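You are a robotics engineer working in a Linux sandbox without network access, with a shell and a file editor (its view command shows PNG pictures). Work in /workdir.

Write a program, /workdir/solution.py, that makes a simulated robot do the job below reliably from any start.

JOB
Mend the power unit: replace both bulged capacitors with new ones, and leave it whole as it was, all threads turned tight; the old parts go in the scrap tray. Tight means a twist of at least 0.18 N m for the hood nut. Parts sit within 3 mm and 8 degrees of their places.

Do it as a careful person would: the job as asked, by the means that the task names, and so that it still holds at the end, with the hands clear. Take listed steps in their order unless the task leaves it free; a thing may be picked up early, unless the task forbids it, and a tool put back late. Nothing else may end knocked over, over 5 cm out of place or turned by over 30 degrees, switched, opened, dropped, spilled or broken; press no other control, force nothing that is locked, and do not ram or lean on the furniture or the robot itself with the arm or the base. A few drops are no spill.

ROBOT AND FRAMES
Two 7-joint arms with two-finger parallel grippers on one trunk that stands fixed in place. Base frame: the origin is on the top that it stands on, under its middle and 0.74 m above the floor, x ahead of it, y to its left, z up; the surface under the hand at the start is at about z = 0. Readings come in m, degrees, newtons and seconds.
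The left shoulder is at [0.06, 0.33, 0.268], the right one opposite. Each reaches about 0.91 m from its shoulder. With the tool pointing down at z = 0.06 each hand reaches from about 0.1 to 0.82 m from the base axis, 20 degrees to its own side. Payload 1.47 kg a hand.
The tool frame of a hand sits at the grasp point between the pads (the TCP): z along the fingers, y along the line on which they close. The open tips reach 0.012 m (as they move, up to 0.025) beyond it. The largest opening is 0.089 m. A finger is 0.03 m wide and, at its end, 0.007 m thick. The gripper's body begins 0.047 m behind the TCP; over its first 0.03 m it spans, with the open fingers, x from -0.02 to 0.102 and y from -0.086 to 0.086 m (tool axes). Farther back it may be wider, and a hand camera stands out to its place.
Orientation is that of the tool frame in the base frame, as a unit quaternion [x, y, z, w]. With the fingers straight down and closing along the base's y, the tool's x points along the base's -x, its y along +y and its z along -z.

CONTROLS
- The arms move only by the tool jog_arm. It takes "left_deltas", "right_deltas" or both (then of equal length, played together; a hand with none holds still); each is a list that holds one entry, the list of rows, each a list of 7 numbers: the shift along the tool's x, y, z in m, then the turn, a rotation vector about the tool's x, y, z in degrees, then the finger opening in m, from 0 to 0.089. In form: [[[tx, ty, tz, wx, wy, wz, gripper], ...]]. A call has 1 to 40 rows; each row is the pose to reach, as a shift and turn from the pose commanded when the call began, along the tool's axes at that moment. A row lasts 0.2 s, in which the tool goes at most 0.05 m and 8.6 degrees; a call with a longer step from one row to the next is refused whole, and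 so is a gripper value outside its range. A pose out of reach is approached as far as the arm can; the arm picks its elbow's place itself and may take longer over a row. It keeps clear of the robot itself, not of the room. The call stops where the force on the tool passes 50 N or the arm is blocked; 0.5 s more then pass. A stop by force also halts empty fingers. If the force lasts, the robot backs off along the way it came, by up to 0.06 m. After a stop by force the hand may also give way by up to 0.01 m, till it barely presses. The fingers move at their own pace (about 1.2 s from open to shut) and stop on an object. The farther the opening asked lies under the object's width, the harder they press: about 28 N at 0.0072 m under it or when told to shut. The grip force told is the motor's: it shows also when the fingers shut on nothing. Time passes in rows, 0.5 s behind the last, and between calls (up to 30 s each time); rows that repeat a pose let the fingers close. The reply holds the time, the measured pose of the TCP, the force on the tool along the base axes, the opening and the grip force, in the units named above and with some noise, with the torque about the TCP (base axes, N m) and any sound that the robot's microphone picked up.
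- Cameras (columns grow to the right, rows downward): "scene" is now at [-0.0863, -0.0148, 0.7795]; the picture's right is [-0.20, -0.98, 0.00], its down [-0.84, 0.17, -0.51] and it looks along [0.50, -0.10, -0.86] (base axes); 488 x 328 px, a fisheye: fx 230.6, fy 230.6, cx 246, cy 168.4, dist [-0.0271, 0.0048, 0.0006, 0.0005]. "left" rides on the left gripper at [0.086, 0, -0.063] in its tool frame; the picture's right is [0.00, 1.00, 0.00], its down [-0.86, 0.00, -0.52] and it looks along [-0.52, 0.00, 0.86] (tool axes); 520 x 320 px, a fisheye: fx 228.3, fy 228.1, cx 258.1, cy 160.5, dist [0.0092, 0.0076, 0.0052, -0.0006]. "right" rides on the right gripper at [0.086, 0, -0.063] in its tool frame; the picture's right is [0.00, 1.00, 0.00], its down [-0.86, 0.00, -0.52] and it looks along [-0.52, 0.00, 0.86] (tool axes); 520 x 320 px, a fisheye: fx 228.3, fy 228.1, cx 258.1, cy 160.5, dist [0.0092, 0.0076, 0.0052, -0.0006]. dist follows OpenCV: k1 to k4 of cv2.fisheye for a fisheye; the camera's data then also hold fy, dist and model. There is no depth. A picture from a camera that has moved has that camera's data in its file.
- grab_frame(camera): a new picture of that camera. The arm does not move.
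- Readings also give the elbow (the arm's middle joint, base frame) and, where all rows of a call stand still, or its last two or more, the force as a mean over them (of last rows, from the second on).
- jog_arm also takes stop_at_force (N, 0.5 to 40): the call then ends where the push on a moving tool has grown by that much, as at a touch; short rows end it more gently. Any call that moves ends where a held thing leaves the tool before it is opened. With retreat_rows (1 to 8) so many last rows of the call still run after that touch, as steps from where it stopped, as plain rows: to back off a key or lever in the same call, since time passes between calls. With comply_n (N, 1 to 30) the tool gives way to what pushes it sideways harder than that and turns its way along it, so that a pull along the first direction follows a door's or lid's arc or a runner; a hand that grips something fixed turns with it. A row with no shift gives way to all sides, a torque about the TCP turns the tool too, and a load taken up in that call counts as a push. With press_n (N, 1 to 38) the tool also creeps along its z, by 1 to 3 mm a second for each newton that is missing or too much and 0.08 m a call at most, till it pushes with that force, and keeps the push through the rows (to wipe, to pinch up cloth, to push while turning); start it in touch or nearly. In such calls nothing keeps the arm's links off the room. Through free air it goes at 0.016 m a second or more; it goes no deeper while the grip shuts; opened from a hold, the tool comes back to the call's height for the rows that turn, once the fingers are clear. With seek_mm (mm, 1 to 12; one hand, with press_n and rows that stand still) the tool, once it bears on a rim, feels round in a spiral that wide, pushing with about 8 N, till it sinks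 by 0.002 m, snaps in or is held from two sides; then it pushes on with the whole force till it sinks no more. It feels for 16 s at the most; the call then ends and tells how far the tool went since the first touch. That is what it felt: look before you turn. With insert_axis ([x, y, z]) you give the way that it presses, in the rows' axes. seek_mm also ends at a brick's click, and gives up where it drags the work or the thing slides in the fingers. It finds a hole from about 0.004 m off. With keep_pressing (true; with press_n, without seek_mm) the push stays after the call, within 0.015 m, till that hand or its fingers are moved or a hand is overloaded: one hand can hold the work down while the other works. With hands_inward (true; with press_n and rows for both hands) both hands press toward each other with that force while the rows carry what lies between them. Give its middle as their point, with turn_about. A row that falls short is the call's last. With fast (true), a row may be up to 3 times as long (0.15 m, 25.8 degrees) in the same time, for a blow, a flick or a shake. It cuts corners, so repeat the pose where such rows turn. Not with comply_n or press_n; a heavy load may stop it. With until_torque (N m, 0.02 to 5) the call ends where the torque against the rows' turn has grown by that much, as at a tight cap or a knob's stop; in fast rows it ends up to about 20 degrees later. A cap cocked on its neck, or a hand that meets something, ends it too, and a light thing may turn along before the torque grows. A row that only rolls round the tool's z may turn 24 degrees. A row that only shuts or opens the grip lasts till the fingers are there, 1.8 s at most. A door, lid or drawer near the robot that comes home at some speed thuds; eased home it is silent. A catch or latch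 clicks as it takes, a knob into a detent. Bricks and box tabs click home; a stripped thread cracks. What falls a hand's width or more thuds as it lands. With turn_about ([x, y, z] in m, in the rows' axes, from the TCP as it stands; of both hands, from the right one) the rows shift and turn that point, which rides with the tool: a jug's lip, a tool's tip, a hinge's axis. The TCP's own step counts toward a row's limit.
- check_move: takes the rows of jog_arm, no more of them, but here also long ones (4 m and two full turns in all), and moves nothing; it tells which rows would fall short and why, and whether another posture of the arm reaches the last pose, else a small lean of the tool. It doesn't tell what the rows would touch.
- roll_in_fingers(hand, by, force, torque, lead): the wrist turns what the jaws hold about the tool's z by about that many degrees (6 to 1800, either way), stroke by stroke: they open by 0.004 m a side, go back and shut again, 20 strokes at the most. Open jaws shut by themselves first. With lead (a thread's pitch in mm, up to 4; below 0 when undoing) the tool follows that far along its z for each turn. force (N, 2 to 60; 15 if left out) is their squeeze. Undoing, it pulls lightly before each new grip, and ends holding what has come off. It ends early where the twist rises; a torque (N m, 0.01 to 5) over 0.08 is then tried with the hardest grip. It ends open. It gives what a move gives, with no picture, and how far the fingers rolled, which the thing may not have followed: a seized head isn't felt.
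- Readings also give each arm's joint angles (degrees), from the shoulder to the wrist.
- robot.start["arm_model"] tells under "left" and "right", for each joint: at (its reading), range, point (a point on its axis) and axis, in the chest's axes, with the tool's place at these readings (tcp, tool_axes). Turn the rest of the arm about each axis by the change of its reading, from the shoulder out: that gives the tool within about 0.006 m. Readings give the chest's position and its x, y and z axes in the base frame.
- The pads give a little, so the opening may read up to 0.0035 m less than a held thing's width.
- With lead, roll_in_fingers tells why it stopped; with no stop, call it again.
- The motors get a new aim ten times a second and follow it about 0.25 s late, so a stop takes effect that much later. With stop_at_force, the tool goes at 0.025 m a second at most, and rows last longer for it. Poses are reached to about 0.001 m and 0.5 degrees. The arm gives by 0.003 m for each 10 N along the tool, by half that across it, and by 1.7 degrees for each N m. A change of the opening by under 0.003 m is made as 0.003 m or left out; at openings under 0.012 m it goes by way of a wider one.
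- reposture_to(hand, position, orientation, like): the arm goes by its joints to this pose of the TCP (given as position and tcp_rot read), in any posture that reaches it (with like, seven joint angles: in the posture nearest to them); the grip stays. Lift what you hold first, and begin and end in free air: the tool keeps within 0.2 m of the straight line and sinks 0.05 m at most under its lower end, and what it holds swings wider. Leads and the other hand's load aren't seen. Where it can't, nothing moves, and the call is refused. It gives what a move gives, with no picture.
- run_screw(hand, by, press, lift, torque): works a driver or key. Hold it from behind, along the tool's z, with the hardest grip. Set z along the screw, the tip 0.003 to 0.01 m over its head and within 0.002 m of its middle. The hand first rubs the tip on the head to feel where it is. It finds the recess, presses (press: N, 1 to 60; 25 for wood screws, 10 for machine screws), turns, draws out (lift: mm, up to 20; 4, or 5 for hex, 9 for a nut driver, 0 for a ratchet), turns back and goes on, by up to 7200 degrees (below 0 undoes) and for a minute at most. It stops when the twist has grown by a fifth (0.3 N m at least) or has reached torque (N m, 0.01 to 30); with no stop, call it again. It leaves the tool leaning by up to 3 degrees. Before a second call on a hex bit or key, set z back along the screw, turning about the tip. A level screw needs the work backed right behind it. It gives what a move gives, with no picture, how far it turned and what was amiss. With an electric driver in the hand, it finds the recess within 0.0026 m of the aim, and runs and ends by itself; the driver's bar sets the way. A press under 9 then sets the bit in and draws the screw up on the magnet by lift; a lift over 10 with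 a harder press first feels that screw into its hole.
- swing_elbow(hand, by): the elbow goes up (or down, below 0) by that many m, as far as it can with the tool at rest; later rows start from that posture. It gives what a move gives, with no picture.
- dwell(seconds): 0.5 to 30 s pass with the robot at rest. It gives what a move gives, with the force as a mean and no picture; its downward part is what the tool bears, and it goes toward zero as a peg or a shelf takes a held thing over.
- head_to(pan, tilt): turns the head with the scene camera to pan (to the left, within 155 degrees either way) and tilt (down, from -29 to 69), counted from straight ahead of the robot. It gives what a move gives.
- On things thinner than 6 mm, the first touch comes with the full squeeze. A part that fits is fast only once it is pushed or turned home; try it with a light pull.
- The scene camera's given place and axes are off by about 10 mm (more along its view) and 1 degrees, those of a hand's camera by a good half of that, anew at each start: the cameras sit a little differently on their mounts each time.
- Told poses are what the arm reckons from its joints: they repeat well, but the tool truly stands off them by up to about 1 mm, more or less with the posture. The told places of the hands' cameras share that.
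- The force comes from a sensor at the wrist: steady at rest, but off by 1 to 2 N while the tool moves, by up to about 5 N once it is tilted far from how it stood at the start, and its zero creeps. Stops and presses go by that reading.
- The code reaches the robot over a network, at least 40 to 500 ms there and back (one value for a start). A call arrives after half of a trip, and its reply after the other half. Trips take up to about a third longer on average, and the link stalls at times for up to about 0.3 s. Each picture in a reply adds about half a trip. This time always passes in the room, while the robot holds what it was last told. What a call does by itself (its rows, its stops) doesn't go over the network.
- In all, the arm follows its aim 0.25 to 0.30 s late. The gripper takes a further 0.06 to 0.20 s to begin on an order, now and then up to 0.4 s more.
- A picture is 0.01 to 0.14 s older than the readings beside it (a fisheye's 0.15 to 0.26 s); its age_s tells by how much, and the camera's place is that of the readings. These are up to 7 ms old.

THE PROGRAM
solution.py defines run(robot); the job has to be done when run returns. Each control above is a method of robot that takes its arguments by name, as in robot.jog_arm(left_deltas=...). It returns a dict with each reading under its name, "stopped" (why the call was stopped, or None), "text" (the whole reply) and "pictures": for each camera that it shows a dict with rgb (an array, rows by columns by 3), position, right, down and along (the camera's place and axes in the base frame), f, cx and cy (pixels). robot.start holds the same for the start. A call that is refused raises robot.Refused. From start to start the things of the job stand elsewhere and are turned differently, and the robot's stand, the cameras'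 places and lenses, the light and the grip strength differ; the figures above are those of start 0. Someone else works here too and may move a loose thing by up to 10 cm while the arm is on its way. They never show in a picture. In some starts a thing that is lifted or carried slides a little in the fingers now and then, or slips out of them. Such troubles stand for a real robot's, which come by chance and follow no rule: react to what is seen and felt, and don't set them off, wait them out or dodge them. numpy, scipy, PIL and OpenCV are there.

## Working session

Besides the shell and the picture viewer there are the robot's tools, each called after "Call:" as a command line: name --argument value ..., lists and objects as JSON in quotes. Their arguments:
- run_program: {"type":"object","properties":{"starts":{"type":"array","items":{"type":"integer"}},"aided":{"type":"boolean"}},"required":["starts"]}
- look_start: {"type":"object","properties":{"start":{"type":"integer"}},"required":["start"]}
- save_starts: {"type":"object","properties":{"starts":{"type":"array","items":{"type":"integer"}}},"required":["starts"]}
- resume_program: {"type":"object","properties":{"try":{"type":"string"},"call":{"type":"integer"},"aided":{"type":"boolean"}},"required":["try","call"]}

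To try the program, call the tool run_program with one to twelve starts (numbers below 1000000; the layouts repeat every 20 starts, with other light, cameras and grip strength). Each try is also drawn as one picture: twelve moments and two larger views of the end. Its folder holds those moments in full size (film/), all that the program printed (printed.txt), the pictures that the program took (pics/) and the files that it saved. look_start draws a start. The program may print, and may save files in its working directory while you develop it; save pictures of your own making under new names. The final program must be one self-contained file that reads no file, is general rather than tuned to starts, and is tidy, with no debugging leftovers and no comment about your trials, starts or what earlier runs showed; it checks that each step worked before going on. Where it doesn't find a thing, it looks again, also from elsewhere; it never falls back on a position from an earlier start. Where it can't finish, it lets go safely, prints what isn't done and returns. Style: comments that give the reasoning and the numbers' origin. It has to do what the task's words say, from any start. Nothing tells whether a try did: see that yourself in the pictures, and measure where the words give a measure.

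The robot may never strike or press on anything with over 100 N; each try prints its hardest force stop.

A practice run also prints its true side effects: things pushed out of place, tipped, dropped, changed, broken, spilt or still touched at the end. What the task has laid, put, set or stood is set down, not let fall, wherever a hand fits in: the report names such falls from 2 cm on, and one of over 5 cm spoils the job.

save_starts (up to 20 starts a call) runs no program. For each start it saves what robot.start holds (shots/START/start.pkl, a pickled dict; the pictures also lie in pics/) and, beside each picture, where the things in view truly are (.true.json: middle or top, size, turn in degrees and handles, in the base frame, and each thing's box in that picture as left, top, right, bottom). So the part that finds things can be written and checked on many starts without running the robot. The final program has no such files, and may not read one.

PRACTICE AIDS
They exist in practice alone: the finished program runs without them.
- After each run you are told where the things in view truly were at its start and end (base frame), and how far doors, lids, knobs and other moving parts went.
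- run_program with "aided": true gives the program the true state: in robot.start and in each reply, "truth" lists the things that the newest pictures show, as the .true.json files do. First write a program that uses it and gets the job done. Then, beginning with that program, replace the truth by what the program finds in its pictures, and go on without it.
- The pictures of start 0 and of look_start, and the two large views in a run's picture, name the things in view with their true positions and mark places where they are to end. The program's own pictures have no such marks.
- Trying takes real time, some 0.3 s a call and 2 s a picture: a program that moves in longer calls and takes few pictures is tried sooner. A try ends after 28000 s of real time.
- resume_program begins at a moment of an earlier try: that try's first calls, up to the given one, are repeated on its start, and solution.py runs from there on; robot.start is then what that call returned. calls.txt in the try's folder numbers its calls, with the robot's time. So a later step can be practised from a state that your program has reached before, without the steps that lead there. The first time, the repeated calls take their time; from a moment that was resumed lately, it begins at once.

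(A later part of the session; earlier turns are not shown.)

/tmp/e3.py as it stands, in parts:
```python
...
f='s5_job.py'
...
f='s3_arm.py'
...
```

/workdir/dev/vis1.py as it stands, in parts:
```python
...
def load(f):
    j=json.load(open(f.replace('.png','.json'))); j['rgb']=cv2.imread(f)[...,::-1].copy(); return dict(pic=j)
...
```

```bash
cd /workdir; wc -l src/*.py; sed -n 345,800p src/s5_job.py
```

```text
     1 src/d_all.py
    23 src/d_drop.py
    24 src/d_fault.py
    16 src/d_flip.py
    22 src/d_hood.py
    29 src/d_mix.py
     1 src/d_open.py
    29 src/d_plug.py
     9 src/d_spare.py
    28 src/d_t.py
    19 src/d_x.py
    81 src/hooks.py
   107 src/s1_base.py
   519 src/s2_vision.py
   202 src/s3_arm.py
   227 src/s4_hand.py
  1219 src/s5_job.py
    13 src/s6_run.py
  2569 total
            raise Trouble('the fingers met something on the way down')
        arm.fingers(0)
        if not -0.004 < arm.width - width < 0.003:
            raise Trouble(f'the fingers closed on {arm.width:.3f} m instead of {width:.3f} m')
        arm.holding, self.load, self.haven = width, name, None
        self.held = arm.pose.inverse() @ pose
        self.held.p[1] = 0                                              # the closing fingers centre it
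        self.moves.clear()

    def recheck(self, shape, view):
        """Finds the load in a picture: it may have slid or swung between the fingers.

        One view hardly tells a level shift from a slide down the fingers.  The grip is sure to
        about a millimetre, so more than that is taken for a slide."""
        was = view.tool @ self.held
        shifted = fit([view], shape, was)
        slid = best_of(fit([view], shape, Pose(was.p - [0, 0, by], was.R), shift=0.0001, rise=0.003, tilt=3)
                       for by in np.arange(-0.002, 0.009, 0.002))
        match = preferring(shifted, slid) if apart(shifted.pose.p, was.p) < 0.0015 else preferring(slid, shifted)
        self.note('held', shifted.quality, (now := view.tool.inverse() @ shifted.pose).p * 1000, yaw_in_hand(now), 'was', self.held.p * 1000, yaw_in_hand(self.held),
                  'free', slid.quality, (free := view.tool.inverse() @ slid.pose).p * 1000, free.R[:2, 2] * 57.3, 'SLID' * (match is slid))
        if match.quality < (0.55 if shape in (HOOD, BAR) else 0.4):     # slid lengthwise, these still half match
            raise Trouble(f'the {self.load} does not sit in the fingers as it should')
        self.held = view.tool.inverse() @ match.pose

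    def grip_yaws(self, part, pose):
        """Across a long part or a sloping nut; round a flat nut, any way."""
        arm = self.arm
        if part.shape is not NUT:
            return [arm.easy_yaw(pose.p, heading(pose.R[:, 1]), 180)]
        if slope(pose) < 12:
            return [arm.easy_yaw(pose.p, self.side_yaw(pose.p) + more) for more in (0, 90, -90, 180, 45, -45)]
        yaw = heading(pose.R[:, 2]) + 180                               # so that a lean will bring its top up
        return [arm.easy_yaw(pose.p, yaw, 360 if abs(wrap(yaw - arm.middle_yaw(pose.p))) < WRIST_RANGE else 180)]

    def pick(self, part, pose, view):
        """Takes hold of a located part from above, where the fingers have room and have not failed before."""
        def grasp(pose, yaw, aside, beside):
            ahead, left, _ = turn('z', yaw).T
            along = ahead if part.shape is NUT else pose.R[:, 1] * np.sign(pose.R[:, 1] @ ahead)
            if part is HOOD_PART and slope(pose) > 5:                   # square to its top, to meet the handle
                square = turn('z', 90 * round(wrap(yaw - pose.yaw) / 90))
                return stance_of(Pose(beside * left) @ pose @ Pose([0, 0, part.above], square @ DOWN), yaw)
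            return Stance(pose.p - aside * along + beside * left + [0, 0, part.above], yaw)

        ways = [(yaw, aside, beside)
                for beside in (0, 0.0045, -0.0045) for aside in part.asides for yaw in self.grip_yaws(part, pose)]
        if not self.seated(part, pose):
            tips = pose.p[2] + part.above - REACH_OF_TIPS
            blocks = [block for block in self.blocks(part.name) + [mat_block(self.site)] if block.top.p[2] > tips]
            ways.sort(key=lambda way: -room_for(grasp(pose, *way), part.opening, blocks, 0.005))
            ways = [next((way for way in ways if self.untried(pose, (round(way[0] / 20), *way[1:]))), ways[0])]
        yaw, *offsets = ways[0]
        highest = pose.p[2] + part.shape.size * pose.slant
        self.travel(backed(grasp(pose, yaw, *offsets), 0.04), part.opening, over=max(TRAVEL_Z, highest + 0.05))
        close = self.look()
        match = preferring(fit([view, close], part.shape, pose), triangulate([view, close], part.shape, pose))
        self.note('pick', part.name, match.quality, match.pose.p * 1000, match.pose.yaw, match.pose.R[:, 2], yaw, offsets)
        # Someone may have moved it since the last picture.
        if match.quality < 0.5 or fit([close], part.shape, match.pose).quality < 0.4 \
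                or part is BAR_PART and fit([close], BAR_ENDS, match.pose).quality < 0.25:
            raise Trouble(f'the {part.name} is no longer where it was seen')
        stance = grasp(match.pose, yaw if part.shape is NUT else yaw + wrap(match.pose.yaw - pose.yaw), *offsets)
        self.arm.descend(backed(stance, 0.025), exact=True)
        self.grip(part.name, match.pose, stance, part.width)
        self.note('gripped', self.held.p * 1000)

    def lower(self, stance, depth=0.004):
        """Lowers the load till it rests, at most depth under the stance; returns how much too high."""
        self.arm.feel(raised(stance, -depth), 3.5, stride=0.002)
        return self.arm.pose.p[2] - stance.p[2]

    def release(self, opening, rise=0.05):
        """Opens the fingers and lifts them clear; returns where the load was left."""
        pose = self.arm.pose @ self.held
        self.load = None
        self.arm.fingers(opening)
        self.arm.go(raised(self.arm.aim, rise))
        return pose

    def lean_down(self, stances, blocks, opening, shifts=(0,), home=np.inf):
        """Sets the load down at the first of the stances that the hand has room and reach for.

        It is let go at the first of the shifts where it sinks to within home; returns its pose, or None."""
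        arm = self.arm
        for stance in stances:
            route = [Stance(at_height(stance.p, TRAVEL_Z), stance.yaw), raised(stance, 0.07)]
            if room_for(stance, opening, blocks) > 0.001 and arm.reaches(*route, stance):
                break
        else:
            raise Trouble(f'there is no room to set the {self.load} down')
        self.travel(route[0])
        arm.go(route[1])
        pose = None
        for shift in shifts:
            goal = stance._replace(p=stance.p + turn('z', stance.yaw) @ [shift, 0, 0])
            arm.descend(raised(goal, 0.012), exact=True)
            if self.lower(goal) < home:
                self.note('stood', stance.yaw, arm.pose.p[2] - goal.p[2], shift)
                pose = self.release(opening, 0.03)
                break
            self.note('rim', stance.yaw, arm.pose.p[2] - goal.p[2], shift)
        arm.go(raised(goal, 0.07), route[0])
        return pose

    def let_go(self):
        """After trouble: sets the load down, where it came from if it can, and lifts the hand clear."""
        arm = self.arm

        def carry_back():
            if arm.holding and self.haven and not arm.lift(max(arm.aim.p[2] + 0.005, 0.185)):
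                self.travel(raised(stance_for(self.held, *self.haven), 0.014), over=0.185)

        def set_down():
            if arm.holding:
                arm.feel(arm.aim._replace(p=at_height(arm.aim.p, 0.02)), 4, stride=0.003)

        def open_and_rise():
            if self.load:
                self.loose[self.load], self.load = arm.pose @ self.held, None
            if arm.opening == 0:
                arm.fingers(min(arm.width + 0.010, 0.089))
            if arm.aim.p[2] < TRAVEL_Z:
                arm.go(arm.aim._replace(p=at_height(arm.aim.p, TRAVEL_Z)))
            if tilted(arm.aim):
                arm.go(Stance(arm.aim.p, arm.aim.yaw))

        for stage in (carry_back, set_down, open_and_rise):
            try:
                stage()
            except (Trouble, self.robot.Refused) as trouble:
                print(f'letting go: {trouble}')

    def free_spot(self, wish, half_x, half_y):
        """The bare place nearest to wish (a level pose on the mat) with room for a rectangle.

        Just off the mat, its edge would be in the fingers' way."""
        blocks = self.blocks()
        steps = sorted(((x, y) for x in np.arange(-0.09, 0.061, 0.005) for y in np.arange(-0.09, 0.091, 0.005)),
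                       key=lambda step: np.hypot(*step))
        spots = [Pose(wish.p + self.site.R @ [x, y, 0], wish.R) for x, y in steps]
        spots = [spot for spot in spots if self.on_mat(spot.p, -0.01) == self.on_mat(spot.p, 0.035)
                 and apart(self.within_reach(spot.p), spot.p) < 0.001]
        for yaw in (90, 180):
            view = self.look_at(wish.p, self.site.yaw + yaw, 0.22)
            for spot in spots:
                if clearance(spot(rectangle(half_x, half_y, 0)), blocks) > 0 and plain(view, spot, half_x, half_y):
                    return spot
        raise Trouble('there is no room to lay a part down')

    # ------------------------------------------------------------------------ nuts, hood and bar

    def take_off(self, part):
        """Moves a part from the unit, or from where it fell, to a bare place on the mat."""
        arm = self.arm
        spot = self.site @ level(part.rest, MAT_Z, 90)                  # turned across the unit's row
        pose = self.known_pose(part)
        if part.name in self.loose:
            # It may stay where it fell if it lies clear; a nut, only beyond the hood's place.
            pose = self.loose[part.name] = self.locate(part, pose)[0]
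            in_the_way = part.shape is NUT and self.site.local(pose.p)[1] <= part.rest[1] - 0.01
            if self.lies_clear(part, pose) and not in_the_way:
                return
        try:                                                            # unless the part itself hides the place
            if self.seated(part, pose) or clearance(spot(lattice(*part.room)).reshape(-1, 3), part.blocks(pose)) > 0.02:
                spot = self.free_spot(spot, *part.room)
        except Trouble:
            for nut in NUTS if part is HOOD_PART else []:               # someone may have moved one there
                self.take_off(nut)
            raise
        if part.shape is NUT and self.seated(part, pose):
            self.unscrew(part)
        else:
            self.pick(part, *self.locate(part, pose))
        clear = STUD_Z + 0.004 + part.height + self.held.p[2] + part.shape.size * (arm.pose @ self.held).slant
        if arm.lift(max(clear, arm.aim.p[2] + 0.005)):
            raise Trouble(f'the {part.name} does not come off')
        if part.shape is NUT:                                           # whichever way up it is
            yaw = self.side_yaw(spot.p)
            stance = stance_for(self.held, spot.p + [0, 0, part.height], yaw, 0.0)
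        else:
            yaw = arm.easy_yaw(spot.p, spot.yaw - yaw_in_hand(self.held))
            stance = stance_for(self.held, spot.p + [0, 0, part.height], yaw)
        self.travel(raised(stance, 0.014), over=max(TRAVEL_Z, clear + 0.01))
        self.lower(stance, MAT_Z + 0.004)
        self.note('laid', part.name, arm.pose.p[2] - stance.p[2])
        self.loose[part.name] = self.release(part.opening)

    def seat_stance(self, shape, seat):
        """Where the hand is when its load sits on the seat, which is given in the unit's frame."""
        goal = self.unit @ seat
        yaw = self.side_yaw(goal.p) if shape is NUT else self.arm.easy_yaw(goal.p, goal.yaw - yaw_in_hand(self.held))
        return stance_for(self.held, goal.p, yaw)

    def aim_load(self, shape, seat, entry):
        """Takes a new picture of the load just over its seat; returns the stance in which it would be home.

        entry: how far above the seat it first meets its sockets or studs."""
        self.arm.go(raised(self.seat_stance(shape, seat), entry + 0.006))
        view = self.look()
        self.recheck(shape, view)
        if shape is not HOOD:                                           # the hood hides the unit
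            self.check_unit(view)
        return self.seat_stance(shape, seat)

    def mate(self, shape, seat, entry):
        """Brings the load down on the studs."""
        arm = self.arm
        for _ in range(4):
            stance = self.aim_load(shape, seat, entry)
            arm.go(raised(stance, entry + 0.003), exact=True)
            if self.push_home(stance, entry):
                return
            if arm.lift(stance.p[2] + entry + 0.006):
                break
        raise Trouble(f'the {self.load} does not go on')

    def push_home(self, stance, entry):
        """Down till the load is stopped; then a yielding push lets chamfers guide it.

        If it does not sink even so, it bears on a rim, and feels round for the hole."""
        arm = self.arm
        touch = self.lower(stance)
        self.note('touch', (arm.pose.p - stance.p) * 1000, arm.force)
        home = SEATED + max(touch - entry, 0)                           # an early touch: it hangs lower than known
        for first in (True, False):
            left = arm.pose.p[2] - stance.p[2]
            if left > home and (first or left < touch - 0.005):
                arm.press(6, 2.0, comply_n=1)
                self.note('pushed', (arm.pose.p - stance.p) * 1000, arm.force)
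            elif left > home:
                arm.press(6, 0.4, seek_mm=3)
                self.note('sought', (arm.pose.p - stance.p) * 1000, arm.force)
        return arm.pose.p[2] - stance.p[2] < home

    def upside_down(self):
        """Whether the flat nut in the fingers has its collar up."""
        view = self.look()
        collar = collar_shows(view, fit([view], NUT, view.tool @ self.held).pose)
        self.note('collar', collar)
        return collar > 1.3                                             # 0.4 to 0.8 without, 2.5 with

    def tip_over(self, nut):
        """Turns the held nut by nearly a quarter, from its face to its rim or from there upright.

        At a lean of 72 degrees and 22 mm up, the fingertips and the motor just clear the mat."""
        arm = self.arm
        if stands(arm.pose @ self.held):                                # 72 degrees would not do: start from -10
            pose = self.loose[nut.name] = self.release(nut.opening, 0.025)
            stance = Stance(pose.p + turn('z', arm.aim.yaw) @ [-0.005, 0, 0.0155], arm.aim.yaw, -10.0)
            arm.go(raised(stance, 0.025), exact=True)
            self.grip(nut.name, pose @ Pose([0, 0, -DISC_H], turn('x', 180)), stance, nut.width)
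        arm.go(arm.aim._replace(p=at_height(arm.aim.p, TRAVEL_Z)))
        spot = self.free_spot(self.site @ level([-0.03, 0.21], MAT_Z, 0), 0.04, 0.04)   # the hood has left it
        stances = [stance_for(self.held, spot.p, arm.easy_yaw(spot.p, yaw), 72.0)
                   for yaw in (90, 75, 105, 60, 120, 135, 150)]
        stances = [stance._replace(p=at_height(stance.p, MAT_Z + 0.022)) for stance in stances]
        self.loose[nut.name] = self.lean_down(stances, self.blocks(), 0.036)

    def take_upright(self, part):
        """Picks a loose part up, the right way up."""
        for _ in range(7):
            pose, view = self.locate(part, self.loose[part.name])
            self.loose[part.name] = pose
            if not self.lies_clear(part, pose):
                self.take_off(part)
                continue
            self.pick(part, pose, view)
            if part.shape is not NUT or stands(pose) and not self.upside_down():
                self.haven = pose.p, self.arm.aim.yaw
                return
            self.tip_over(part)
        raise Trouble(f'the {part.name} cannot be turned upright')

    def put_back(self, part):
        """Sets a part on the studs again, the same way round as it was."""
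        if not self.lies_clear(part, self.loose[part.name]):            # an earlier try lost it on the way
            if self.is_back(part):
                return
            if not self.lies_clear(part, self.loose[part.name]):
                self.take_off(part)
        self.sight_unit()
        self.take_upright(part)
        seat = part.seat @ Pose([0, 0, THREAD * (part.shape is NUT)])   # a loose nut rests on the start of the thread
        entry = STUD_Z + part.height - seat.p[2]
        above = raised(self.seat_stance(part.shape, seat), entry + 0.014)
        self.travel(above, over=max(above.p[2], TRAVEL_Z + 0.005))
        self.mate(part.shape, seat, entry)
        self.loose[part.name] = self.release(part.opening, 0.04)
        if not self.is_back(part):
            raise Trouble(f'the {part.name} is not in its place')

    def is_back(self, part):
        """Looks where the part is; if on its seat, it no longer counts as loose."""
        pose, _ = self.locate(part, self.loose[part.name])
        self.note('back', part.name, (self.unit.local(pose.p) - part.seat.p) * 1000, wrap(pose.yaw - self.unit.yaw, 180))
        self.loose[part.name] = pose
        if not self.seated(part, pose):
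            return False
        del self.loose[part.name]
        if part is HOOD_PART:
            self.hood_seat = level(self.unit.local(pose.p), HOOD_Z, wrap(pose.yaw - self.unit.yaw, 180))
        return True

    def straddle(self, nut):
        """Brings the open fingers down round the nut on its stud; returns the grasp point."""
        arm = self.arm
        above = self.unit(nut.seat.p) + [0, 0, 0.045]
        self.travel(Stance(above, self.side_yaw(above)), nut.opening)
        self.check_unit(self.look())
        self.loose[nut.name] = self.unit @ nut.seat                     # so that it is looked for after any trouble
        stance = Stance(self.unit(nut.seat.p) + [0, 0, nut.above], arm.aim.yaw)
        arm.go(raised(stance, 0.024), exact=True)
        if arm.feel(stance, 7):
            raise Trouble('the fingers met something on the way down')
        return stance.p

    def wind_up(self, point, way):
        """Rows that open, roll back and shut on the nut, and the stance where the stroke ends.

        way is 1 to undo and -1 to do up; the stroke follows the thread's lead."""
        arm = self.arm
        start = Stance(point, arm.middle_yaw(point) - way * STROKE / 2)
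        end = Stance(point + [0, 0, way * STROKE / 360 * PITCH], start.yaw + way * STROKE)
        arm.holding = None
        return [(arm.aim, 0.034)] + arm.line(arm.aim, start, 0.034) + [(start, 0)], end

    def unscrew(self, nut):
        """Turns the nut off stroke by stroke, till a light pull finds it free; ends holding it."""
        arm = self.arm
        point = self.straddle(nut)
        for stroke in range(14):
            risen = stroke * STROKE / 360 * PITCH
            rows, end = self.wind_up(point + [0, 0, min(risen, THREAD - 0.0005)], 1)
            if arm.play(rows + arm.line(rows[-1][0], end, 0)) or abs(arm.width - nut.width) > 0.004:
                raise Trouble('the nut is not in the fingers')
            if risen > THREAD - PITCH:
                arm.holding, self.load, self.haven = nut.width, nut.name, None
                self.held = Pose([0, 0, nut.above], DOWN)
                if not arm.feel(raised(end, 0.006), 5, stride=0.0015):
                    return
        raise Trouble('the nut does not come free')

    def run_down(self, nut):
        """Turns the nut on stroke by stroke; returns whether it came tight."""
        arm = self.arm
        point = self.straddle(nut) + [0, 0, 0.001]
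        zero = arm.torque[2]
        for _ in range(14):
            rows, end = self.wind_up(point, -1)
            if arm.play(rows) or abs(arm.width - nut.width) > 0.004:
                raise Trouble('the nut is not in the fingers')
            stopped = arm.play(arm.line(arm.aim, end, 0), until_torque=0.1)
            self.note('stroke', arm.aim.yaw - end.yaw, arm.force, arm.torque)
            if stopped and arm.aim.yaw - end.yaw > 45 and self.twist_home(zero) > TIGHT:
                return True
        return False

    def twist_home(self, zero):
        """Turns a seated nut on; returns the twist that three readings have reached.

        A stop lets the wrist spring back, so it goes in small steps without one.  The reading
        jitters, and swells and fades as the pads ride over the knurl; they slip at about
        0.4 N m, which spares the thread."""
        arm, twists = self.arm, [0, 0, 0]
        for _ in range(20):
            arm.play([(arm.aim._replace(yaw=arm.aim.yaw - 3), 0)] * 3)
            twists.append(arm.torque[2] - zero)
            if sorted(twists)[-3] > TIGHT + 0.04:
                break
        self.note('twists', zero, twists[3:])
        return sorted(twists)[-3]

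    def tighten(self, nut):
        """A crossed thread is tight too, so the fingertips then feel whether the nut is down."""
        arm = self.arm
        if nut.name in self.loose:
            self.put_back(nut)
        tight = self.run_down(nut)
        del self.loose[nut.name]
        down = arm.aim._replace(p=at_height(arm.aim.p, HOOD_Z + NUT_H + REACH_OF_TIPS))
        arm.fingers(nut.opening)
        arm.go(raised(down, 0.010))
        arm.fingers(0.014)
        proud = self.lower(down)
        self.note('proud', proud * 1000)
        arm.go(raised(down, 0.025))
        if not tight or proud > THREAD / 2:
            self.take_off(nut)
            raise Trouble(f'the {nut.name} did not run true on its thread')

    # ------------------------------------------------------------------------ loose capacitors

    def cap_in(self, views, point, reach):
        """The capacitor that best explains the views near the point, with its top the right way."""
        floors = [TRAY_FLOOR_Z] if self.in_tray(point) else [z for z in self.floors(point, 0.02) if z <= MAT_Z]
        floors += [HOLDER_Z] * over(point, holder_blocks(self.holder), 0.012)
        states = [(floor + CAP_R, turns) for floor in floors for turns in LYING_GROUPS]
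        states += [(HOLDER_Z + CAP_H / 2, STANDING_TURNS), (floors[0] + CAP_H / 2, UPENDED_TURNS)]
        rough = [search(view, CAP, at_height(point, z), reach, turns)[0].pose for z, turns in states for view in views]
        match = best_of(fit(views, CAP, pose, rise=0.006, tilt=8) for pose in rough)
        cap = match.pose
        if stands(cap):
            return match
        # One end may lie up on something.
        across = np.cross(cap.R[:, 2], [0, 0, 1])
        turns = [Rotation.from_rotvec(across * angle, degrees=True).as_matrix() @ cap.R for angle in (-14, 14, -28, 28)]
        rough = [search(view, CAP, at_height(cap.p, floors[0] + CAP_R + abs(R[2, 2]) * CAP_H / 2), 0.008, [R])[0].pose
                 for R in turns for view in views]
        match = best_of([match] + [fit(views, CAP, pose, rise=0.006, tilt=8) for pose in rough])
        cap = match.pose
        self.note('free', match.quality, cap.p * 1000, cap.R[:, 2])
        if abs(cap.R[2, 2]) < np.sin(np.radians(10)):
            # A smaller slope cannot be told from above, and nothing here is thin enough to cause it.
            floors = [floor for floor in floors if floor > 0 or not self.on_mat(cap.p, -0.004)]
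            floor = min(floors, key=lambda floor: abs(floor + CAP_R - cap.p[2]))
            flat = lying(heading(cap.R[:, 2]), -heading(cap.R[2]))
            cap = fit(views, CAP, Pose(at_height(cap.p, floor + CAP_R), flat)).pose
        ends = [pins_show(views, cap, end) for end in (-1, 1)]
        self.note('pins', ends)
        if ends[1] > ends[0]:
            cap = fit(views, CAP, cap @ Pose(R=turn('x', 180))).pose
        return match._replace(pose=cap)

    def cap_guesses(self, view, place):
        """What might be loose capacitors in a view, the likeliest first."""
        some_lying = [lying(towards, roll) for towards in range(0, 180, 15) for roll in (0, 60, -60, 180)]
        states = [(MAT_Z + CAP_R, some_lying, sum(LYING_GROUPS, [])),   # height, then turns: rough and fine
                  (HOLDER_Z + CAP_H / 2, STANDING_TURNS[::3], STANDING_TURNS),
                  (MAT_Z + CAP_H / 2, UPENDED_TURNS[::3], UPENDED_TURNS)]
        guesses, found = [], []
        for z, rough, fine in states:
            poses = [match.pose for match in scan(view, CAP, at_height(place, z), 0.15, rough)]
            poses = [pose for pose in poses if self.could_be_loose(view, pose)][:8]
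            poses += [search(view, CAP, pose.p, 0.008, fine)[0].pose for pose in poses]
            guesses += [fit([view], CAP, pose, rise=0.003, tilt=5) for pose in poses]
        for match in sorted(guesses, key=lambda match: -match.evidence):
            if match.quality > 0.45 and all(apart(match.pose.p, other.pose.p) > 0.022 for other in found):
                found.append(match)
        return found

    def could_be_loose(self, view, cap):
        """Leaves out the dark fingers, the unit, the robot's trunk and what is out of reach, as the leaflet is."""
        sight = view.tool.local(cap.p) - self.mount.p
        return -sight[0] < 0.72 * sight[2] and not self.over_unit(cap.p) and np.hypot(*cap.p[:2]) > 0.13 \
            and apart(self.within_reach(cap.p), cap.p) < 0.05

    def loose_caps(self, bulged):
        """Looks further and further round; yields each find with a close view of it."""
        def order(cap):
            """First what looks the right kind; then what was last handled, or else stands ready."""
            unlike = looks_bulged([view], cap) != bulged
            return unlike, apart(cap.p, near) if 'capacitor' in self.loose else not self.in_holder(cap, 0.008)

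        self.locate_tray()
        view, tried = self.locate_holder(), []
```

```bash
cd /workdir; sed -n 800,1219p src/s5_job.py
```

```text
        view, tried = self.locate_holder(), []
        near = at_height(self.loose.get('capacitor', self.holder).p, HOLDER_Z)
        for count, place in enumerate(self.places_round(near)):
            if count or apart(place, self.holder.p) > 0.02:
                view = self.look_at(place, z=0.16)
            # What is in the tray stays there, unless it is a new one.
            guesses = [guess for guess in self.cap_guesses(view, place) if not self.in_tray(guess.pose.p)
                       or not bulged and guess.quality > 0.6 and looks_bulged([view], guess.pose) is False]
            self.note('guesses', [(round(g.quality, 2), round(g.evidence), np.round(g.pose.p * 1000), looks_bulged([view], g.pose)) for g in guesses])
            for guess in sorted(guesses, key=lambda guess: order(guess.pose))[:3]:
                if all(apart(point, guess.pose.p) > 0.01 for point in tried):
                    tried.append(guess.pose.p)
                    # Two close views at right angles give the whole pose, but one may be against the light.
                    views = [self.look_at(guess.pose.p, self.side_yaw(guess.pose.p) + more, 0.125) for more in (90, 0)]
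                    match = self.cap_in(views, guess.pose.p, 0.02)
                    self.note('cap', match.quality, match.pose.p * 1000, match.pose.R[:, 2], match.pose.yaw, looks_bulged(views, match.pose))
                    # A shadow along a wall looks like one too, but would lie partly in the wall.
                    if (match.quality > 0.44 and looks_bulged(views, match.pose) == bulged
                            and self.could_be_loose(views[1], match.pose)
                            and clearance(match.pose(CAP_BODY), self.blocks()) > -0.005):
                        yield match._replace(quality=max(match.quality, (match.quality + guess.quality) / 2)), views[1]

    def find_loose(self, bulged):
        """A loose capacitor, old or new, and the blocks round it.

        Shadows match by up to 0.55, and so may a capacitor in shade: such a find is the last resort.
        So is a standing one that the fingers could not get at, for the other may be in their way."""
        finds = []
        for (cap, quality, _), view in self.loose_caps(bulged):
            if stands(cap) and any(apart(cap.p, place) < 0.006 for place, _ in self.moves):
                quality = min(quality, 0.59)
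            if quality > 0.5:
                finds.append((quality, cap, view))
            if quality > 0.6:
                break
        if not finds:
            raise Trouble('no such capacitor is to be found')
        _, cap, view = max(finds, key=lambda find: find[0])
        if upright(cap):                                                # its stripe does not show from above
            cap = turned_to(cap, self.side_yaw(cap.p) + 180)
        self.loose['capacitor'] = cap
        others = [match.pose for match in self.cap_guesses(view, cap.p) if match.quality > 0.7]
        return cap, self.blocks() + [cap_block(other) for other in others if apart(other.p, cap.p) > 0.02]

    def in_holder(self, cap, within=0.004):
        return upright(cap) and any(apart(cap.p, self.holder([0, y, 0])) < within for y in HOLES)

    def take_standing(self, cap):
        """Grips a standing capacitor from above, with the camera on its stripe if the wrist can."""
        arm, views = self.arm, []
        for _ in range(4):
            self.travel(Stance(cap.p + [0, 0, CAP_ABOVE + 0.04], arm.easy_yaw(cap.p, cap.yaw + 180)), 0.037)
            views.append(self.look())
            guess = search(views[-1], CAP, cap.p, 0.005, [cap.R @ R for R in STANDING_TURNS])[0].pose
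            guess = turned_to(guess, stripe_heading(views, guess))
            if self.in_holder(guess, 0.006):                            # then it rests on its flat underside
                match = fit(views, CAP, level(guess.p, self.holder.p[2] + CAP_H / 2, guess.yaw))
            else:
                match = fit(views, CAP, guess, rise=0.003, tilt=4)
            self.note('standing', match.quality, match.pose.p * 1000, match.pose.yaw, guess.yaw)
            if fit(views[-1:], CAP, match.pose).quality < 0.3:         # 0.4 in shade, 0.2 at most if it is gone
                raise Trouble('the capacitor is no longer where it was seen')
            turned, cap = wrap(match.pose.yaw - cap.yaw), match.pose
            if abs(turned) < 15:
                break
        stance = Stance(cap([0, 0, CAP_ABOVE]), arm.easy_yaw(cap.p, cap.yaw + 180))
        self.untried(cap, 'grip')
        arm.go(raised(stance, 0.03), exact=True)
        self.grip('capacitor', cap, stance, 2 * CAP_R)
        return cap

    def take_lying(self, cap, blocks, leaning):
        """Grips a lying capacitor across its body if the fingers have room; returns whether they had.

        leaning: the hand leans 20 degrees towards its top, so that at 70 it would stand upright."""
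        if stands(cap):
            return not leaning and self.take_anyhow(cap, blocks)
        arm = self.arm
        towards, pitch = heading(cap.R[:, 2]), np.degrees(np.arcsin(cap.R[2, 2]))
        yaw = arm.easy_yaw(cap.p, towards + 180, 360 if leaning else 180)
        lean, shifts = (pitch - 20, (0.006, 0.011, 0.003)) if leaning else (0.0, (0, 0.008, -0.008))
        room, stance, opening = roomiest(side_grasps(cap, yaw, lean, shifts), blocks)
        self.note('room', leaning, room, wrap(yaw - towards, 180), opening)
        above = Stance(at_height(cap.p, TRAVEL_Z), yaw)
        if abs(wrap(yaw - towards, 180)) > 1 or room < 0.002 or not arm.reaches(above, raised(stance, 0.05), stance) \
                or not self.untried(cap, 'leaning grip' if leaning else 'grip'):
            return False
        self.travel(above, opening)
        arm.go(raised(stance, 0.05))
        match = fit([self.look()], CAP, cap, tilt=1)
        self.note('pregrasp', match.quality, (match.pose.p - cap.p) * 1000)
        if match.quality < 0.15 or apart(match.pose.p, cap.p) > 0.003:  # it is in the hand's shade
            raise Trouble('the capacitor is no longer where it was seen')
        arm.go(raised(stance, 0.03), exact=True)
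        self.grip('capacitor', cap, stance, 2 * CAP_R)
        arm.go(raised(stance, 0.05), above)
        return True

    def take_anyhow(self, cap, blocks):
        """Lifts a capacitor in any pose if the fingers have room; returns whether they had."""
        room, stance, opening = roomiest(any_grasps(cap, heading(cap.R[:, 2])), blocks)
        self.note('fish', room, stance and (stance.p - cap.p) * 1000, stance and stance.yaw, opening)
        if room < 0.0005 or not self.untried(cap, 'grip'):
            return False
        stance = stance._replace(yaw=self.arm.easy_yaw(stance.p, stance.yaw, 180))
        self.travel(hovering(stance, cap), opening, exact=True)
        self.grip('capacitor', cap, stance, 2 * CAP_R)
        if self.arm.lift(0.155):
            self.untried(cap, 'grip')
            raise Trouble('the fallen capacitor is caught')
        return True

    def drag_clear(self, cap, blocks):
        """Slides a hemmed-in capacitor to where the fingers fit, their tips riding on its back."""
        arm = self.arm
        yaw = arm.easy_yaw(cap.p, heading(cap.R[:, 2]), 180)
        rides = [(Stance(cap.p + turn('z', yaw) @ [along, aside, 0.011 + REACH_OF_TIPS], yaw), 0.012)
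                 for aside in (0, 0.003, -0.003) for along in (0, 0.008, -0.008, 0.016, -0.016)]
        room, stance, _ = roomiest(rides, blocks)
        if room < 0:                                                    # then crosswise, by friction alone
            crosswise = rides[0][0]._replace(yaw=arm.easy_yaw(cap.p, yaw + 90, 180))
            stance = roomiest(rides + [(crosswise, 0.012)], blocks)[1]
        outline = cap_block(cap)
        body = outline.top(chop(rectangle(outline.half_x, outline.half_y, cap.p[2] - outline.top.p[2]), 0.004)[:, 0])
        hand = tool_pose(stance)(gripper_points(0.012))

        def squeeze(points, shift):
            way = min(clearance(points + shift * share, blocks) for share in (0.2, 0.4, 0.6, 0.8, 1))
            return max(min(clearance(points, blocks), 0.002) - way, 0)

        def merit(shift):
            room = roomiest(side_grasps(Pose(cap.p + shift, cap.R), yaw, 0, [0]), blocks)[0]
            spare = min(clearance(body + shift, blocks), 0.018)
            return room + spare / 5 - 3 * (squeeze(body, shift) + squeeze(hand, shift)) - np.linalg.norm(shift) / 100

        shifts = [outline.top.R @ turn('z', angle) @ [length, 0, 0]
                  for length in (0.015, 0.03, 0.045, 0.06) for angle in range(0, 360, 30)]
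        shifts = [shift for shift in shifts if not self.over_unit(cap.p) or self.over_unit(cap.p + shift, -0.01)]
        shifts.sort(key=merit, reverse=True)
        shift = next((shift for shift in shifts if self.untried(cap, ('drag', heading(shift) // 60))), shifts[0])
        self.note('drag', shift * 1000, (stance.p - cap.p) * 1000)
        self.travel(hovering(stance, cap), 0.012, exact=True)
        if arm.feel(raised(stance, -0.004), 3, stride=0.002):
            arm.play(arm.line(arm.aim, arm.aim._replace(p=arm.aim.p + shift), 0.012, 0.003), press_n=5)
            arm.aim = arm.aim._replace(p=arm.pose.p)
        arm.go(raised(arm.aim, 0.04))
        self.loose['capacitor'] = Pose(cap.p + shift, cap.R)

    def cap_in_unit(self):
        """The pose of a capacitor that has fallen on the circuit board, or None.

        It may lean in any way among the other parts, so it is looked at from four sides."""
        self.sight_unit()
        views, near = [], self.loose['capacitor'].p
        for _ in range(2):
            point = self.unit(np.clip(self.unit.local(near), [-0.03, -0.08, TRAVEL_Z], [0.03, 0.08, TRAVEL_Z]))
            for yaw in self.arm.middle_yaw(point) + np.array([-135, -45, 45, 135]):
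                self.travel(Stance(point, yaw), 0.089)
                views.append(self.look())
            cap, hidden = stray_cap(views, self.unit, unit_blocks(self.unit, self.filled))
            self.note('stray', hidden, self.unit.local(cap.p) * 1000, cap.R[:, 2])
            if hidden < 100:
                return None
            if apart(cap.p, near) < 0.045:
                break
            near = cap.p
        self.loose['capacitor'] = cap
        return cap

    def fish_out(self):
        """Lifts a fallen capacitor out of the unit; returns whether there was one."""
        for _ in range(5):
            cap = 'capacitor' in self.loose and self.over_unit(self.loose['capacitor'].p, 0.05) and self.cap_in_unit()
            if not cap or self.take_anyhow(cap, self.blocks()):
                return bool(cap)
            self.drag_clear(cap, self.blocks())
        raise Trouble('the fallen capacitor cannot be gripped')

    # ------------------------------------------------------------------------ old capacitors

    def socket(self, y):
        """A seated capacitor's pose in the unit's frame; every stripe faces the same end."""
        return level([0, y], BOARD_Z + CAP_H / 2, -90)

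    def tell_bulged(self):
        self.sight_unit()
        views = [self.look_at(self.unit([0, y, BOARD_Z + CAP_H]), self.unit.yaw + 180, 0.15) for y in (0.044, -0.044)]
        stains = {y: stained(views, self.unit @ self.socket(y)) for y in SOCKETS}
        self.note('stains', stains)
        ranked = sorted(SOCKETS, key=stains.get, reverse=True)
        if stains[ranked[1]] < 2 * stains[ranked[2]] + 0.05:
            raise Trouble('it is not clear which capacitors are bulged')
        self.bulged = sorted(ranked[:2])
        self.scrapped = self.tray_share(self.locate_tray())

    def tray_floor(self, x=0.0, y=0.0):
        return self.tray @ Pose([x, y, TRAY_FLOOR_Z - TRAY_Z])

    def tray_share(self, view):
        share = covered(view, self.tray_floor(), 0.04, 0.056)
        self.note('tray share', share)
        return share

    def tray_gained(self):
        """Whether one more capacitor lies in the tray; it hides 0.08 of the floor, or 0.04 on end."""
        share = self.tray_share(self.locate_tray())
        if share < self.scrapped + 0.02:
            return False
        self.scrapped = share
        self.loose.pop('capacitor', None)
        return True

    def pull(self, y):
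        """Draws a bulged capacitor straight out of its socket, which takes about 9 N."""
        arm = self.arm
        self.travel(Stance(self.unit([0, y, 0.108]), self.unit.yaw + 90), 0.035)
        view = self.look()
        self.check_unit(view)
        cap = self.unit @ self.socket(y)
        self.note('old', fit([view], CAP, cap).quality, stained([view], cap))
        if stained([view], cap) < 0.2:
            if 'capacitor' in self.loose:                               # it came out before it slipped
                self.filled.discard(y)
            raise Moved('the bulged capacitor is not where it was')
        stance = Stance(cap.p + [0, 0, CAP_ABOVE], cap.yaw + 180)
        arm.descend(raised(stance, 0.03), exact=True)
        self.grip('capacitor', cap, stance, 2 * CAP_R)
        if arm.feel(raised(stance, 0.02), 25, stride=0.003):
            raise Trouble('the capacitor does not come out')
        self.filled.discard(y)

    def retrieve(self):
        """Picks up an old capacitor that has fallen beside the unit."""
        for _ in range(4):
            cap, blocks = self.find_loose(bulged=True)
            if upright(cap):
                return self.take_standing(cap)
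            if self.take_lying(cap, blocks, leaning=False):
                return cap
            self.drag_clear(cap, blocks)
        raise Trouble('the fallen capacitor cannot be gripped')

    def scrap(self):
        """Sets the held capacitor down on the barer half of the tray's floor."""
        arm = self.arm
        self.travel(Stance(at_height(self.tray.p, 0.155), self.side_yaw(self.tray.p)), over=0.155)
        view = self.locate_tray()
        spot = min((self.tray_floor(y=y) for y in (0.029, -0.029)), key=lambda spot: covered(view, spot, 0.035, 0.02))
        yaw = arm.easy_yaw(spot.p, spot.yaw, 180)
        # Upright it would balance on its pins.  From 12 degrees on it surely tips, and is given room to.
        lean = 18.0 * (self.held.R[2, 2] < -0.94)
        cap = tool_pose(Stance(spot.p, yaw, lean)) @ self.held
        point = spot.p + [0, 0, resting_height(cap)] + turn('z', yaw) @ [-0.012 * bool(lean), 0, 0]
        stance = stance_for(self.held, point, yaw, lean)
        self.travel(raised(stance, 0.02))
        self.lower(stance, 0.008)
        self.note('scrap', arm.pose.p[2] - stance.p[2])
        self.loose['capacitor'] = self.release(0.036)

    def remove_cap(self, index):
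        y = self.bulged[index]
        if y in self.filled:
            self.pull(y)
        elif self.tray_gained():
            return
        elif not self.fish_out():
            self.retrieve()
        self.scrap()
        if not self.tray_gained():
            raise Trouble('the old capacitor is not in the tray')

    # ------------------------------------------------------------------------ new capacitors

    def stand_in_holder(self, blocks):
        """Stands the held capacitor in a free hole of the holder; returns its pose there."""
        arm = self.arm
        view = self.locate_holder()
        holes = [self.holder @ Pose([0, y, 0]) for y in HOLES]
        self.note('holes', [fit([view], HOLE, hole).quality for hole in holes])
        holes = sorted((hole.p + [0, 0, CAP_H / 2] for hole in holes if fit([view], HOLE, hole).quality > 0.6),
                       key=lambda hole: -apart(hole, self.unit.p))
        leaning = stance_for(self.held, np.zeros(3), 0).lean > 30
        yaws = LEANING_YAWS if leaning else [self.unit.yaw - 90 - yaw_in_hand(self.held)]
        stances = [stance_for(self.held, hole, arm.easy_yaw(hole, yaw)) for hole in holes for yaw in yaws]
        # The hole allows 2 mm either way, but the capacitor may have slid or tipped in the fingers.
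        cap = self.lean_down(stances, blocks, 0.036, (0, 0.003, -0.003, 0.006, -0.006), home=0.0045)
        if not cap:
            self.lay_aside()
            raise Trouble('the pins do not find the hole in the holder')
        self.loose['capacitor'] = Pose(min(holes, key=lambda hole: apart(hole, cap.p)), turn('z', cap.yaw))
        return self.loose['capacitor']

    def lay_aside(self):
        """Lays the held capacitor down where it can be taken with a leaning hand."""
        arm = self.arm
        spot = self.free_spot(self.site @ level([-0.135, -0.08], MAT_Z, 0), 0.035, 0.04)
        lean = 40.0 * (self.held.R[2, 2] > 0.8)                         # on its flat top it tips only beyond 32 degrees
        cap = tool_pose(Stance(np.zeros(3), 0.0, lean)) @ self.held
        yaw = arm.easy_yaw(spot.p, self.site.yaw - 90 - heading(cap.R[:, 2]))
        stance = stance_for(self.held, spot.p + [0, 0, resting_height(cap)], yaw, lean)
        self.travel(raised(stance, 0.014))
        self.lower(stance, MAT_Z + 0.004)
        self.note('aside', arm.pose.p[2] - stance.p[2])
        self.loose['capacitor'] = self.release(0.036)

    def standing_spare(self):
        """Finds a spare and, if it lies, stands it in the holder."""
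        for _ in range(6):
            cap, blocks = self.find_loose(bulged=False)
            if upright(cap):
                return cap, blocks
            if self.take_lying(cap, blocks, leaning=True):
                return self.stand_in_holder(blocks), blocks
            if self.take_lying(cap, blocks, leaning=False):
                self.lay_aside()
            else:
                self.drag_clear(cap, blocks)
        raise Trouble('no spare capacitor could be stood up')

    def take_spare(self):
        """Ends with a new capacitor held from above, its stripe towards the camera."""
        cap, blocks = self.standing_spare()
        self.tend_elbow()
        for _ in range(3):
            cap = self.take_standing(cap)
            if self.in_holder(cap) and abs(wrap(yaw_in_hand(self.held) - 180)) < 10:
                self.haven = cap.p, self.arm.aim.yaw
                return
            cap = self.stand_in_holder(blocks)
        raise Trouble('the spare capacitor cannot be gripped square')

    def plug_in(self, seat):
        """Pushes the held capacitor into its socket till it is heard to snap home.

        The pins slide from 10 N on, and find their holes from about a millimetre off; after a miss
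        the aim is moved round by that much.  Feeling round would tip the capacitor in the fingers."""
        arm = self.arm
        for shift in ((0, 0), (0, -0.001), (0.001, 0), (-0.001, 0), (0, 0.001)):
            stance = self.aim_load(HELD_CAP, seat, PIN_H)
            stance = stance._replace(p=stance.p + [*shift, 0])
            arm.go(raised(stance, PIN_H + 0.003), exact=True)
            arm.heard = ''
            self.lower(stance)
            self.note('touch', (arm.pose.p - stance.p) * 1000, arm.force)
            for force in (18, 26, 26):                                  # pins that bind go on at a harder push
                arm.press(force, 2.0, comply_n=1)
                self.note('pushed', (arm.pose.p - stance.p) * 1000, arm.force)
                arm.press(2, 1.6, comply_n=1)                           # left strained, the arm would spring sideways
                self.note('eased', (arm.pose.p - stance.p) * 1000, arm.force)
                if 'snap' in arm.heard:
                    return
                if apart(arm.pose.p, stance.p) > 0.0025:                # the pins skid over the socket
                    break
            if arm.lift(stance.p[2] + PIN_H + 0.006):
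                break
        raise Trouble('the capacitor does not go in')

    def install_cap(self, index):
        y = self.bulged[index]
        if y in self.filled:                                            # an earlier try got that far
            return
        seat = self.socket(y)
        self.sight_unit()
        if self.fish_out():
            self.lay_aside()
        self.take_spare()
        self.recheck(HELD_CAP, self.look())
        self.travel(raised(self.seat_stance(HELD_CAP, seat), 0.06), over=0.155)
        self.arm.descend(raised(self.seat_stance(HELD_CAP, seat), PIN_H + 0.006))
        self.plug_in(seat)
        self.filled.add(y)
        self.loose.pop('capacitor', None)
        self.release(0.035, 0.04)
        self.note('new', (match := fit([self.look()], CAP, self.unit @ seat, rise=0.004, tilt=3)).quality, (self.unit.local(match.pose.p) - seat.p) * 1000, match.pose.yaw - self.unit.yaw, match.pose.R[:2, 2] * 57.3)

    # ------------------------------------------------------------------------ all of it

    def park_right_arm(self):
        """Out to its own side, turning with the shoulder so that the wrist stays as it is."""
        arm = Arm(self.robot, 'right')
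        (x, y, _), yaw = arm.aim.p, arm.aim.yaw
        arm.go(Stance(np.array([x, y, 0.36]), yaw), Stance(np.array([0.3, y, 0.36]), yaw),
               Stance(np.array([0.2, -0.6, 0.36]), yaw - 90))

    def withdraw(self):
        """High over the front of the unit."""
        self.travel(Stance(self.site([-0.02, -0.05, 0.22]), self.site.yaw + 90))

    def tend_elbow(self):
        """Straight moves let the upper arm's roll wander, till the hand swerves under a push."""
        if self.site and abs(self.arm.joints[2]) > 30:
            self.withdraw()
            self.arm.straighten()

    def attempt(self, step, *arguments, tries=8):
        """Runs a step, which must be able to start from whatever an earlier try left behind."""
        moved = False
        for left in reversed(range(tries)):
            try:
                self.tend_elbow()
                if moved:
                    self.sight_unit()
                return step(*arguments)
            except (Trouble, self.robot.Refused) as trouble:
                print(f'{step.__name__.replace("_", " ")}: {trouble}')
                moved = isinstance(trouble, Moved)
                self.let_go()
                if not left:
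                    raise

    def steps(self):
        """(what, how, with what), in the leaflet's order."""
        return [('clear the right arm away', self.park_right_arm), ('find the unit', self.find_unit),
                *[(f'take the {part.name} off', self.take_off, part) for part in (*NUTS, HOOD_PART, BAR_PART)],
                ('tell the bulged capacitors', self.tell_bulged),
                *[(f'scrap bulged capacitor {k + 1}', self.remove_cap, k) for k in range(2)],
                *[(f'fit new capacitor {k + 1}', self.install_cap, k) for k in range(2)],
                *[(f'put the {part.name} back', self.put_back, part) for part in (BAR_PART, HOOD_PART, *NUTS)],
                *[(f'tighten the {nut.name}', self.tighten, nut) for nut in NUTS],
                ('withdraw the hand', self.withdraw)]
```

```bash
cd /workdir; cat > dev/list.py <<'E'
import sys,glob,json,numpy as np
d=sys.argv[1]; a,b=float(sys.argv[2]),float(sys.argv[3])
calls=[l.split() for l in open(d+'/calls.txt')]
grabs=[(int(c[0]),float(c[1])) for c in calls if c[3]=='grab_frame']
files=sorted(glob.glob(d+'/pics/*_left.json'),key=lambda f:int(f.split('/')[-1].split('_')[0]))[1:]
print(len(grabs),len(files))
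for j,(n,t) in zip(files,grabs):
    if not a<=t<=b: continue
    m=json.load(open(j)); r=np.array(m['right']); dn=np.array(m['down']); al=np.array(m['along'])
    z=0.857*al-0.515*dn; x=-0.515*al-0.857*dn
    p=np.array(m['position'])-0.086*x+0.063*z
    print(j.split('/')[-1].split('_')[0],n,t,np.round(p*1000).astype(int),round(np.degrees(np.arctan2(x[1],x[0]))),round(np.degrees(np.arccos(-z[2].clip(-1,1)))))
E
python3 dev/list.py runs/037_start221 380 1150
```

```text
430 430
194 159 383.5 [ 321 -143  136] -90 1
208 172 409.3 [ 321 -141  107] 149 1
214 177 414.9 [ 319 -140   67] 141 1
219 182 425.3 [401  24  86] -85 5
228 190 436.6 [401  25  86] -85 5
235 197 446.9 [402  24  85] -87 6
245 206 459.3 [402  25  86] -87 6
253 214 470.8 [402  24  85] -86 6
270 230 506.0 [401  29 156] -90 1
272 232 508.5 [ 399 -222  135] -90 1
274 234 510.5 [ 322 -143  136] -90 1
277 236 512.3 [320 -98 161] -90 1
279 238 520.4 [ 241 -144  126] 0 1
281 240 524.4 [291 -95 126] -90 1
285 244 537.4 [ 260 -142   90] -134 20
293 251 547.3 [ 322 -143  136] -90 1
298 256 555.5 [401  29 156] -90 1
300 258 558.1 [ 399 -222  136] -90 1
302 260 560.0 [ 321 -144  136] -90 1
304 262 561.8 [321 -96 161] -90 1
307 264 569.8 [ 277 -129  126] 0 1
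309 266 573.5 [327 -80 126] -90 1
314 271 589.0 [401  29 156] -90 1
316 273 591.5 [ 399 -221  135] -90 1
318 275 593.5 [ 321 -144  136] -90 1
320 277 595.3 [325 -95 161] -90 1
323 279 603.4 [ 275 -131  126] 0 1
325 281 607.1 [326 -80 126] -90 1
327 283 613.2 [296 -98 126] 0 1
329 285 617.1 [346 -47 126] -90 1
331 287 622.3 [365 -84 126] 0 1
333 289 626.0 [414 -35 126] -90 1
335 291 630.0 [ 325 -194  161] -90 1
338 293 638.3 [ 267 -211  126] 0 1
340 295 642.0 [ 321 -157  126] -90 1
343 298 652.9 [ 321 -212  107] -90 1
347 302 657.5 [ 321 -212   66] -91 1
352 307 666.7 [401  27  81] -91 1
362 316 678.9 [402  29 156] -90 1
364 318 681.5 [ 398 -222  136] -90 1
366 320 683.4 [ 321 -143  136] -90 1
368 322 692.2 [278 -94 126] 0 1
370 324 695.9 [328 -45 126] -90 1
372 326 701.1 [ 269 -135  126] 0 1
374 328 704.7 [321 -84 126] -90 1
377 330 709.4 [ 321 -233  161] -90 1
379 332 717.4 [ 288 -253  126] 0 1
381 334 721.1 [ 336 -204  126] -90 1
383 336 726.3 [ 323 -298  126] 0 1
385 338 730.0 [ 381 -269  126] -90 1
387 340 735.9 [ 269 -221  126] 0 1
389 342 739.7 [ 318 -172  126] -90 1
391 344 744.3 [321 -34 161] -90 1
394 346 752.3 [155  13 127] 0 1
396 348 756.0 [205  62 127] -90 1
398 350 762.0 [328 -84 126] 0 1
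400 352 765.6 [378 -34 126] -90 1
402 354 768.8 [381 -59 161] -90 1
404 356 776.8 [ 257 -145  126] 0 1
406 358 780.5 [306 -95 126] -90 1
408 360 786.6 [ 254 -120  127] 0 1
410 362 790.3 [304 -70 126] -90 1
413 364 796.3 [395 -84 125] 0 1
415 366 800.0 [445 -35 126] -90 1
417 368 804.0 [ 381 -209  161] -90 1
419 370 812.3 [ 303 -197  126] 0 1
421 372 816.0 [ 349 -151  126] -90 1
423 374 822.1 [ 283 -210  126] 0 1
425 376 825.8 [ 332 -161  126] -90 1
427 378 832.1 [ 260 -211  126] 0 1
429 380 835.8 [ 309 -162  126] -90 1
432 382 840.7 [241 -59 161] -90 1
434 384 849.1 [ 338 -153  126] 0 1
436 386 852.8 [ 387 -104  126] -90 1
438 388 858.0 [ 275 -150  126] 0 1
440 390 861.8 [326 -99 126] -90 1
442 392 866.6 [ 241 -209  161] -90 1
444 394 874.9 [ 275 -240  126] 0 1
446 396 878.5 [ 323 -192  126] -90 1
448 398 884.0 [381  91 161] -90 1
451 400 890.7 [241  91 162] -90 1
453 402 898.8 [150  32 127] 0 1
455 404 902.5 [200  81 127] -90 1
457 406 908.5 [273 150 126] 0 1
459 408 912.2 [322 199 126] -90 1
462 411 918.4 [152  -4 126] 0 1
464 413 922.1 [200  45 126] -90 1
467 416 928.8 [ 233 -328  161] -90 1
469 418 936.9 [ 318 -300  126] 0 1
472 420 940.6 [ 368 -257  126] -90 1
474 422 946.7 [380 241 162] -90 1
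477 425 955.6 [291 233 126] 0 1
479 427 959.4 [343 285 126] -90 1
481 429 964.4 [271 235 126] 0 1
483 431 968.1 [320 286 125] -90 1
485 433 973.2 [420 238 126] 0 1
487 435 976.8 [470 287 125] -90 1
489 437 980.8 [268 229 161] -90 1
491 439 989.1 [324 241 125] 0 1
494 441 992.8 [373 290 125] -90 1
496 443 997.9 [256 189 126] 0 1
498 445 1001.6 [305 239 126] -90 1
501 448 1006.2 [380 391 161] -90 1
503 450 1014.3 [421 284 126] 0 1
505 452 1018.0 [470 332 127] -90 1
507 454 1023.1 [285 281 125] 0 1
509 456 1026.8 [319 335 126] -90 1
511 458 1032.0 [450 283 126] 0 1
513 460 1035.8 [480 331 127] -90 1
515 462 1039.9 [278 403 161] -90 1
518 464 1048.0 [297 281 126] 0 1
520 466 1051.8 [346 331 126] -90 1
522 468 1056.9 [291 338 126] 0 1
524 470 1060.7 [329 394 127] -90 1
526 472 1065.8 [301 330 126] 0 1
528 474 1069.5 [350 379 127] -90 1
530 476 1073.1 [374 541 162] -81 1
532 478 1080.1 [229 539 162] -74 1
537 483 1097.3 [198  35  77] -90 1
546 491 1109.6 [401  29 156] -90 1
548 493 1112.2 [ 399 -221  136] -90 1
550 495 1114.1 [ 321 -143  136] -90 1
552 497 1116.7 [198  77 161] -90 1
554 499 1124.8 [148  30 126] 0 1
556 501 1128.5 [197  79 126] -90 1
558 503 1134.5 [148 102 126] 0 1
560 505 1138.2 [201 146 126] -90 1
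562 507 1143.0 [198 -24 161] -90 1
```

```bash
cd /workdir; cat > dev/g.py <<'E'
import sys,cv2,numpy as np
d=sys.argv[1]; cols=int(sys.argv[2]); s=float(sys.argv[3]); ims=[]
for n in sys.argv[4:]:
    im=cv2.imread(f'{d}/pics/{int(n):03d}_left.png'); im=cv2.resize(im,None,fx=s,fy=s,interpolation=cv2.INTER_CUBIC); cv2.putText(im,n,(5,20),0,0.6,(255,255,0),2); ims.append(im)
while len(ims)%cols: ims.append(ims[0]*0)
cv2.imwrite('/workdir/view/b.png',np.vstack([np.hstack(ims[i:i+cols]) for i in range(0,len(ims),cols)]))
E
python3 dev/g.py runs/037_start221 3 1.1 194 208 214 219 228 253 274 285 293 298 302 307; sed -n 140,235p runs/037_start221/calls.txt | tr '\n' ';' | sed 's/ s / /g; s/jog_arm/j/g; s/grab_frame/G/g'
```

```text
140 343.2 j;141 343.4 G;142 345.8 j;143 346.0 G;144 347.8 j;145 347.9 G;146 356.8 j;147 357.0 G;148 360.5 j;149 360.6 G;150 368.4 check_move;151 372.1 j;152 373.6 j;153 373.7 G;154 374.9 j;155 376.8 j;156 378.0 j;157 379.9 j;158 383.4 j;159 383.5 G;160 383.9 check_move;161 386.6 j;162 389.2 j;163 392.3 j;164 393.4 j;165 394.4 j;166 396.7 j;167 398.0 j;168 399.1 j;169 402.0 j;170 407.2 j;171 409.1 j;172 409.3 G;173 410.5 j;174 411.6 j;175 413.5 j;176 414.8 j;177 414.9 G;178 419.8 j;179 421.4 j;180 424.1 j;181 425.2 j;182 425.3 G;183 426.6 j;184 428.3 j;185 431.0 j;186 433.3 j;187 434.4 j;188 435.4 j;189 436.5 j;190 436.6 G;191 437.9 j;192 439.7 j;193 442.4 j;194 444.6 j;195 445.7 j;196 446.8 j;197 446.9 G;198 448.1 j;199 449.2 j;200 451.0 j;201 453.7 j;202 455.9 j;203 457.0 j;204 458.1 j;205 459.2 j;206 459.3 G;207 460.6 j;208 461.7 j;209 463.5 j;210 466.2 j;211 468.5 j;212 469.6 j;213 470.6 j;214 470.8 G;215 472.0 j;216 473.1 j;217 474.9 j;218 477.6 j;219 479.9 j;220 481.0 j;221 485.8 j;222 489.9 j;223 491.0 j;224 495.8 j;225 498.1 j;226 499.2 j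;227 500.5 j;228 501.5 j;229 505.8 j;230 506.0 G;231 508.4 j;232 508.5 G;233 510.4 j;234 510.5 G;235 512.1 j;
```

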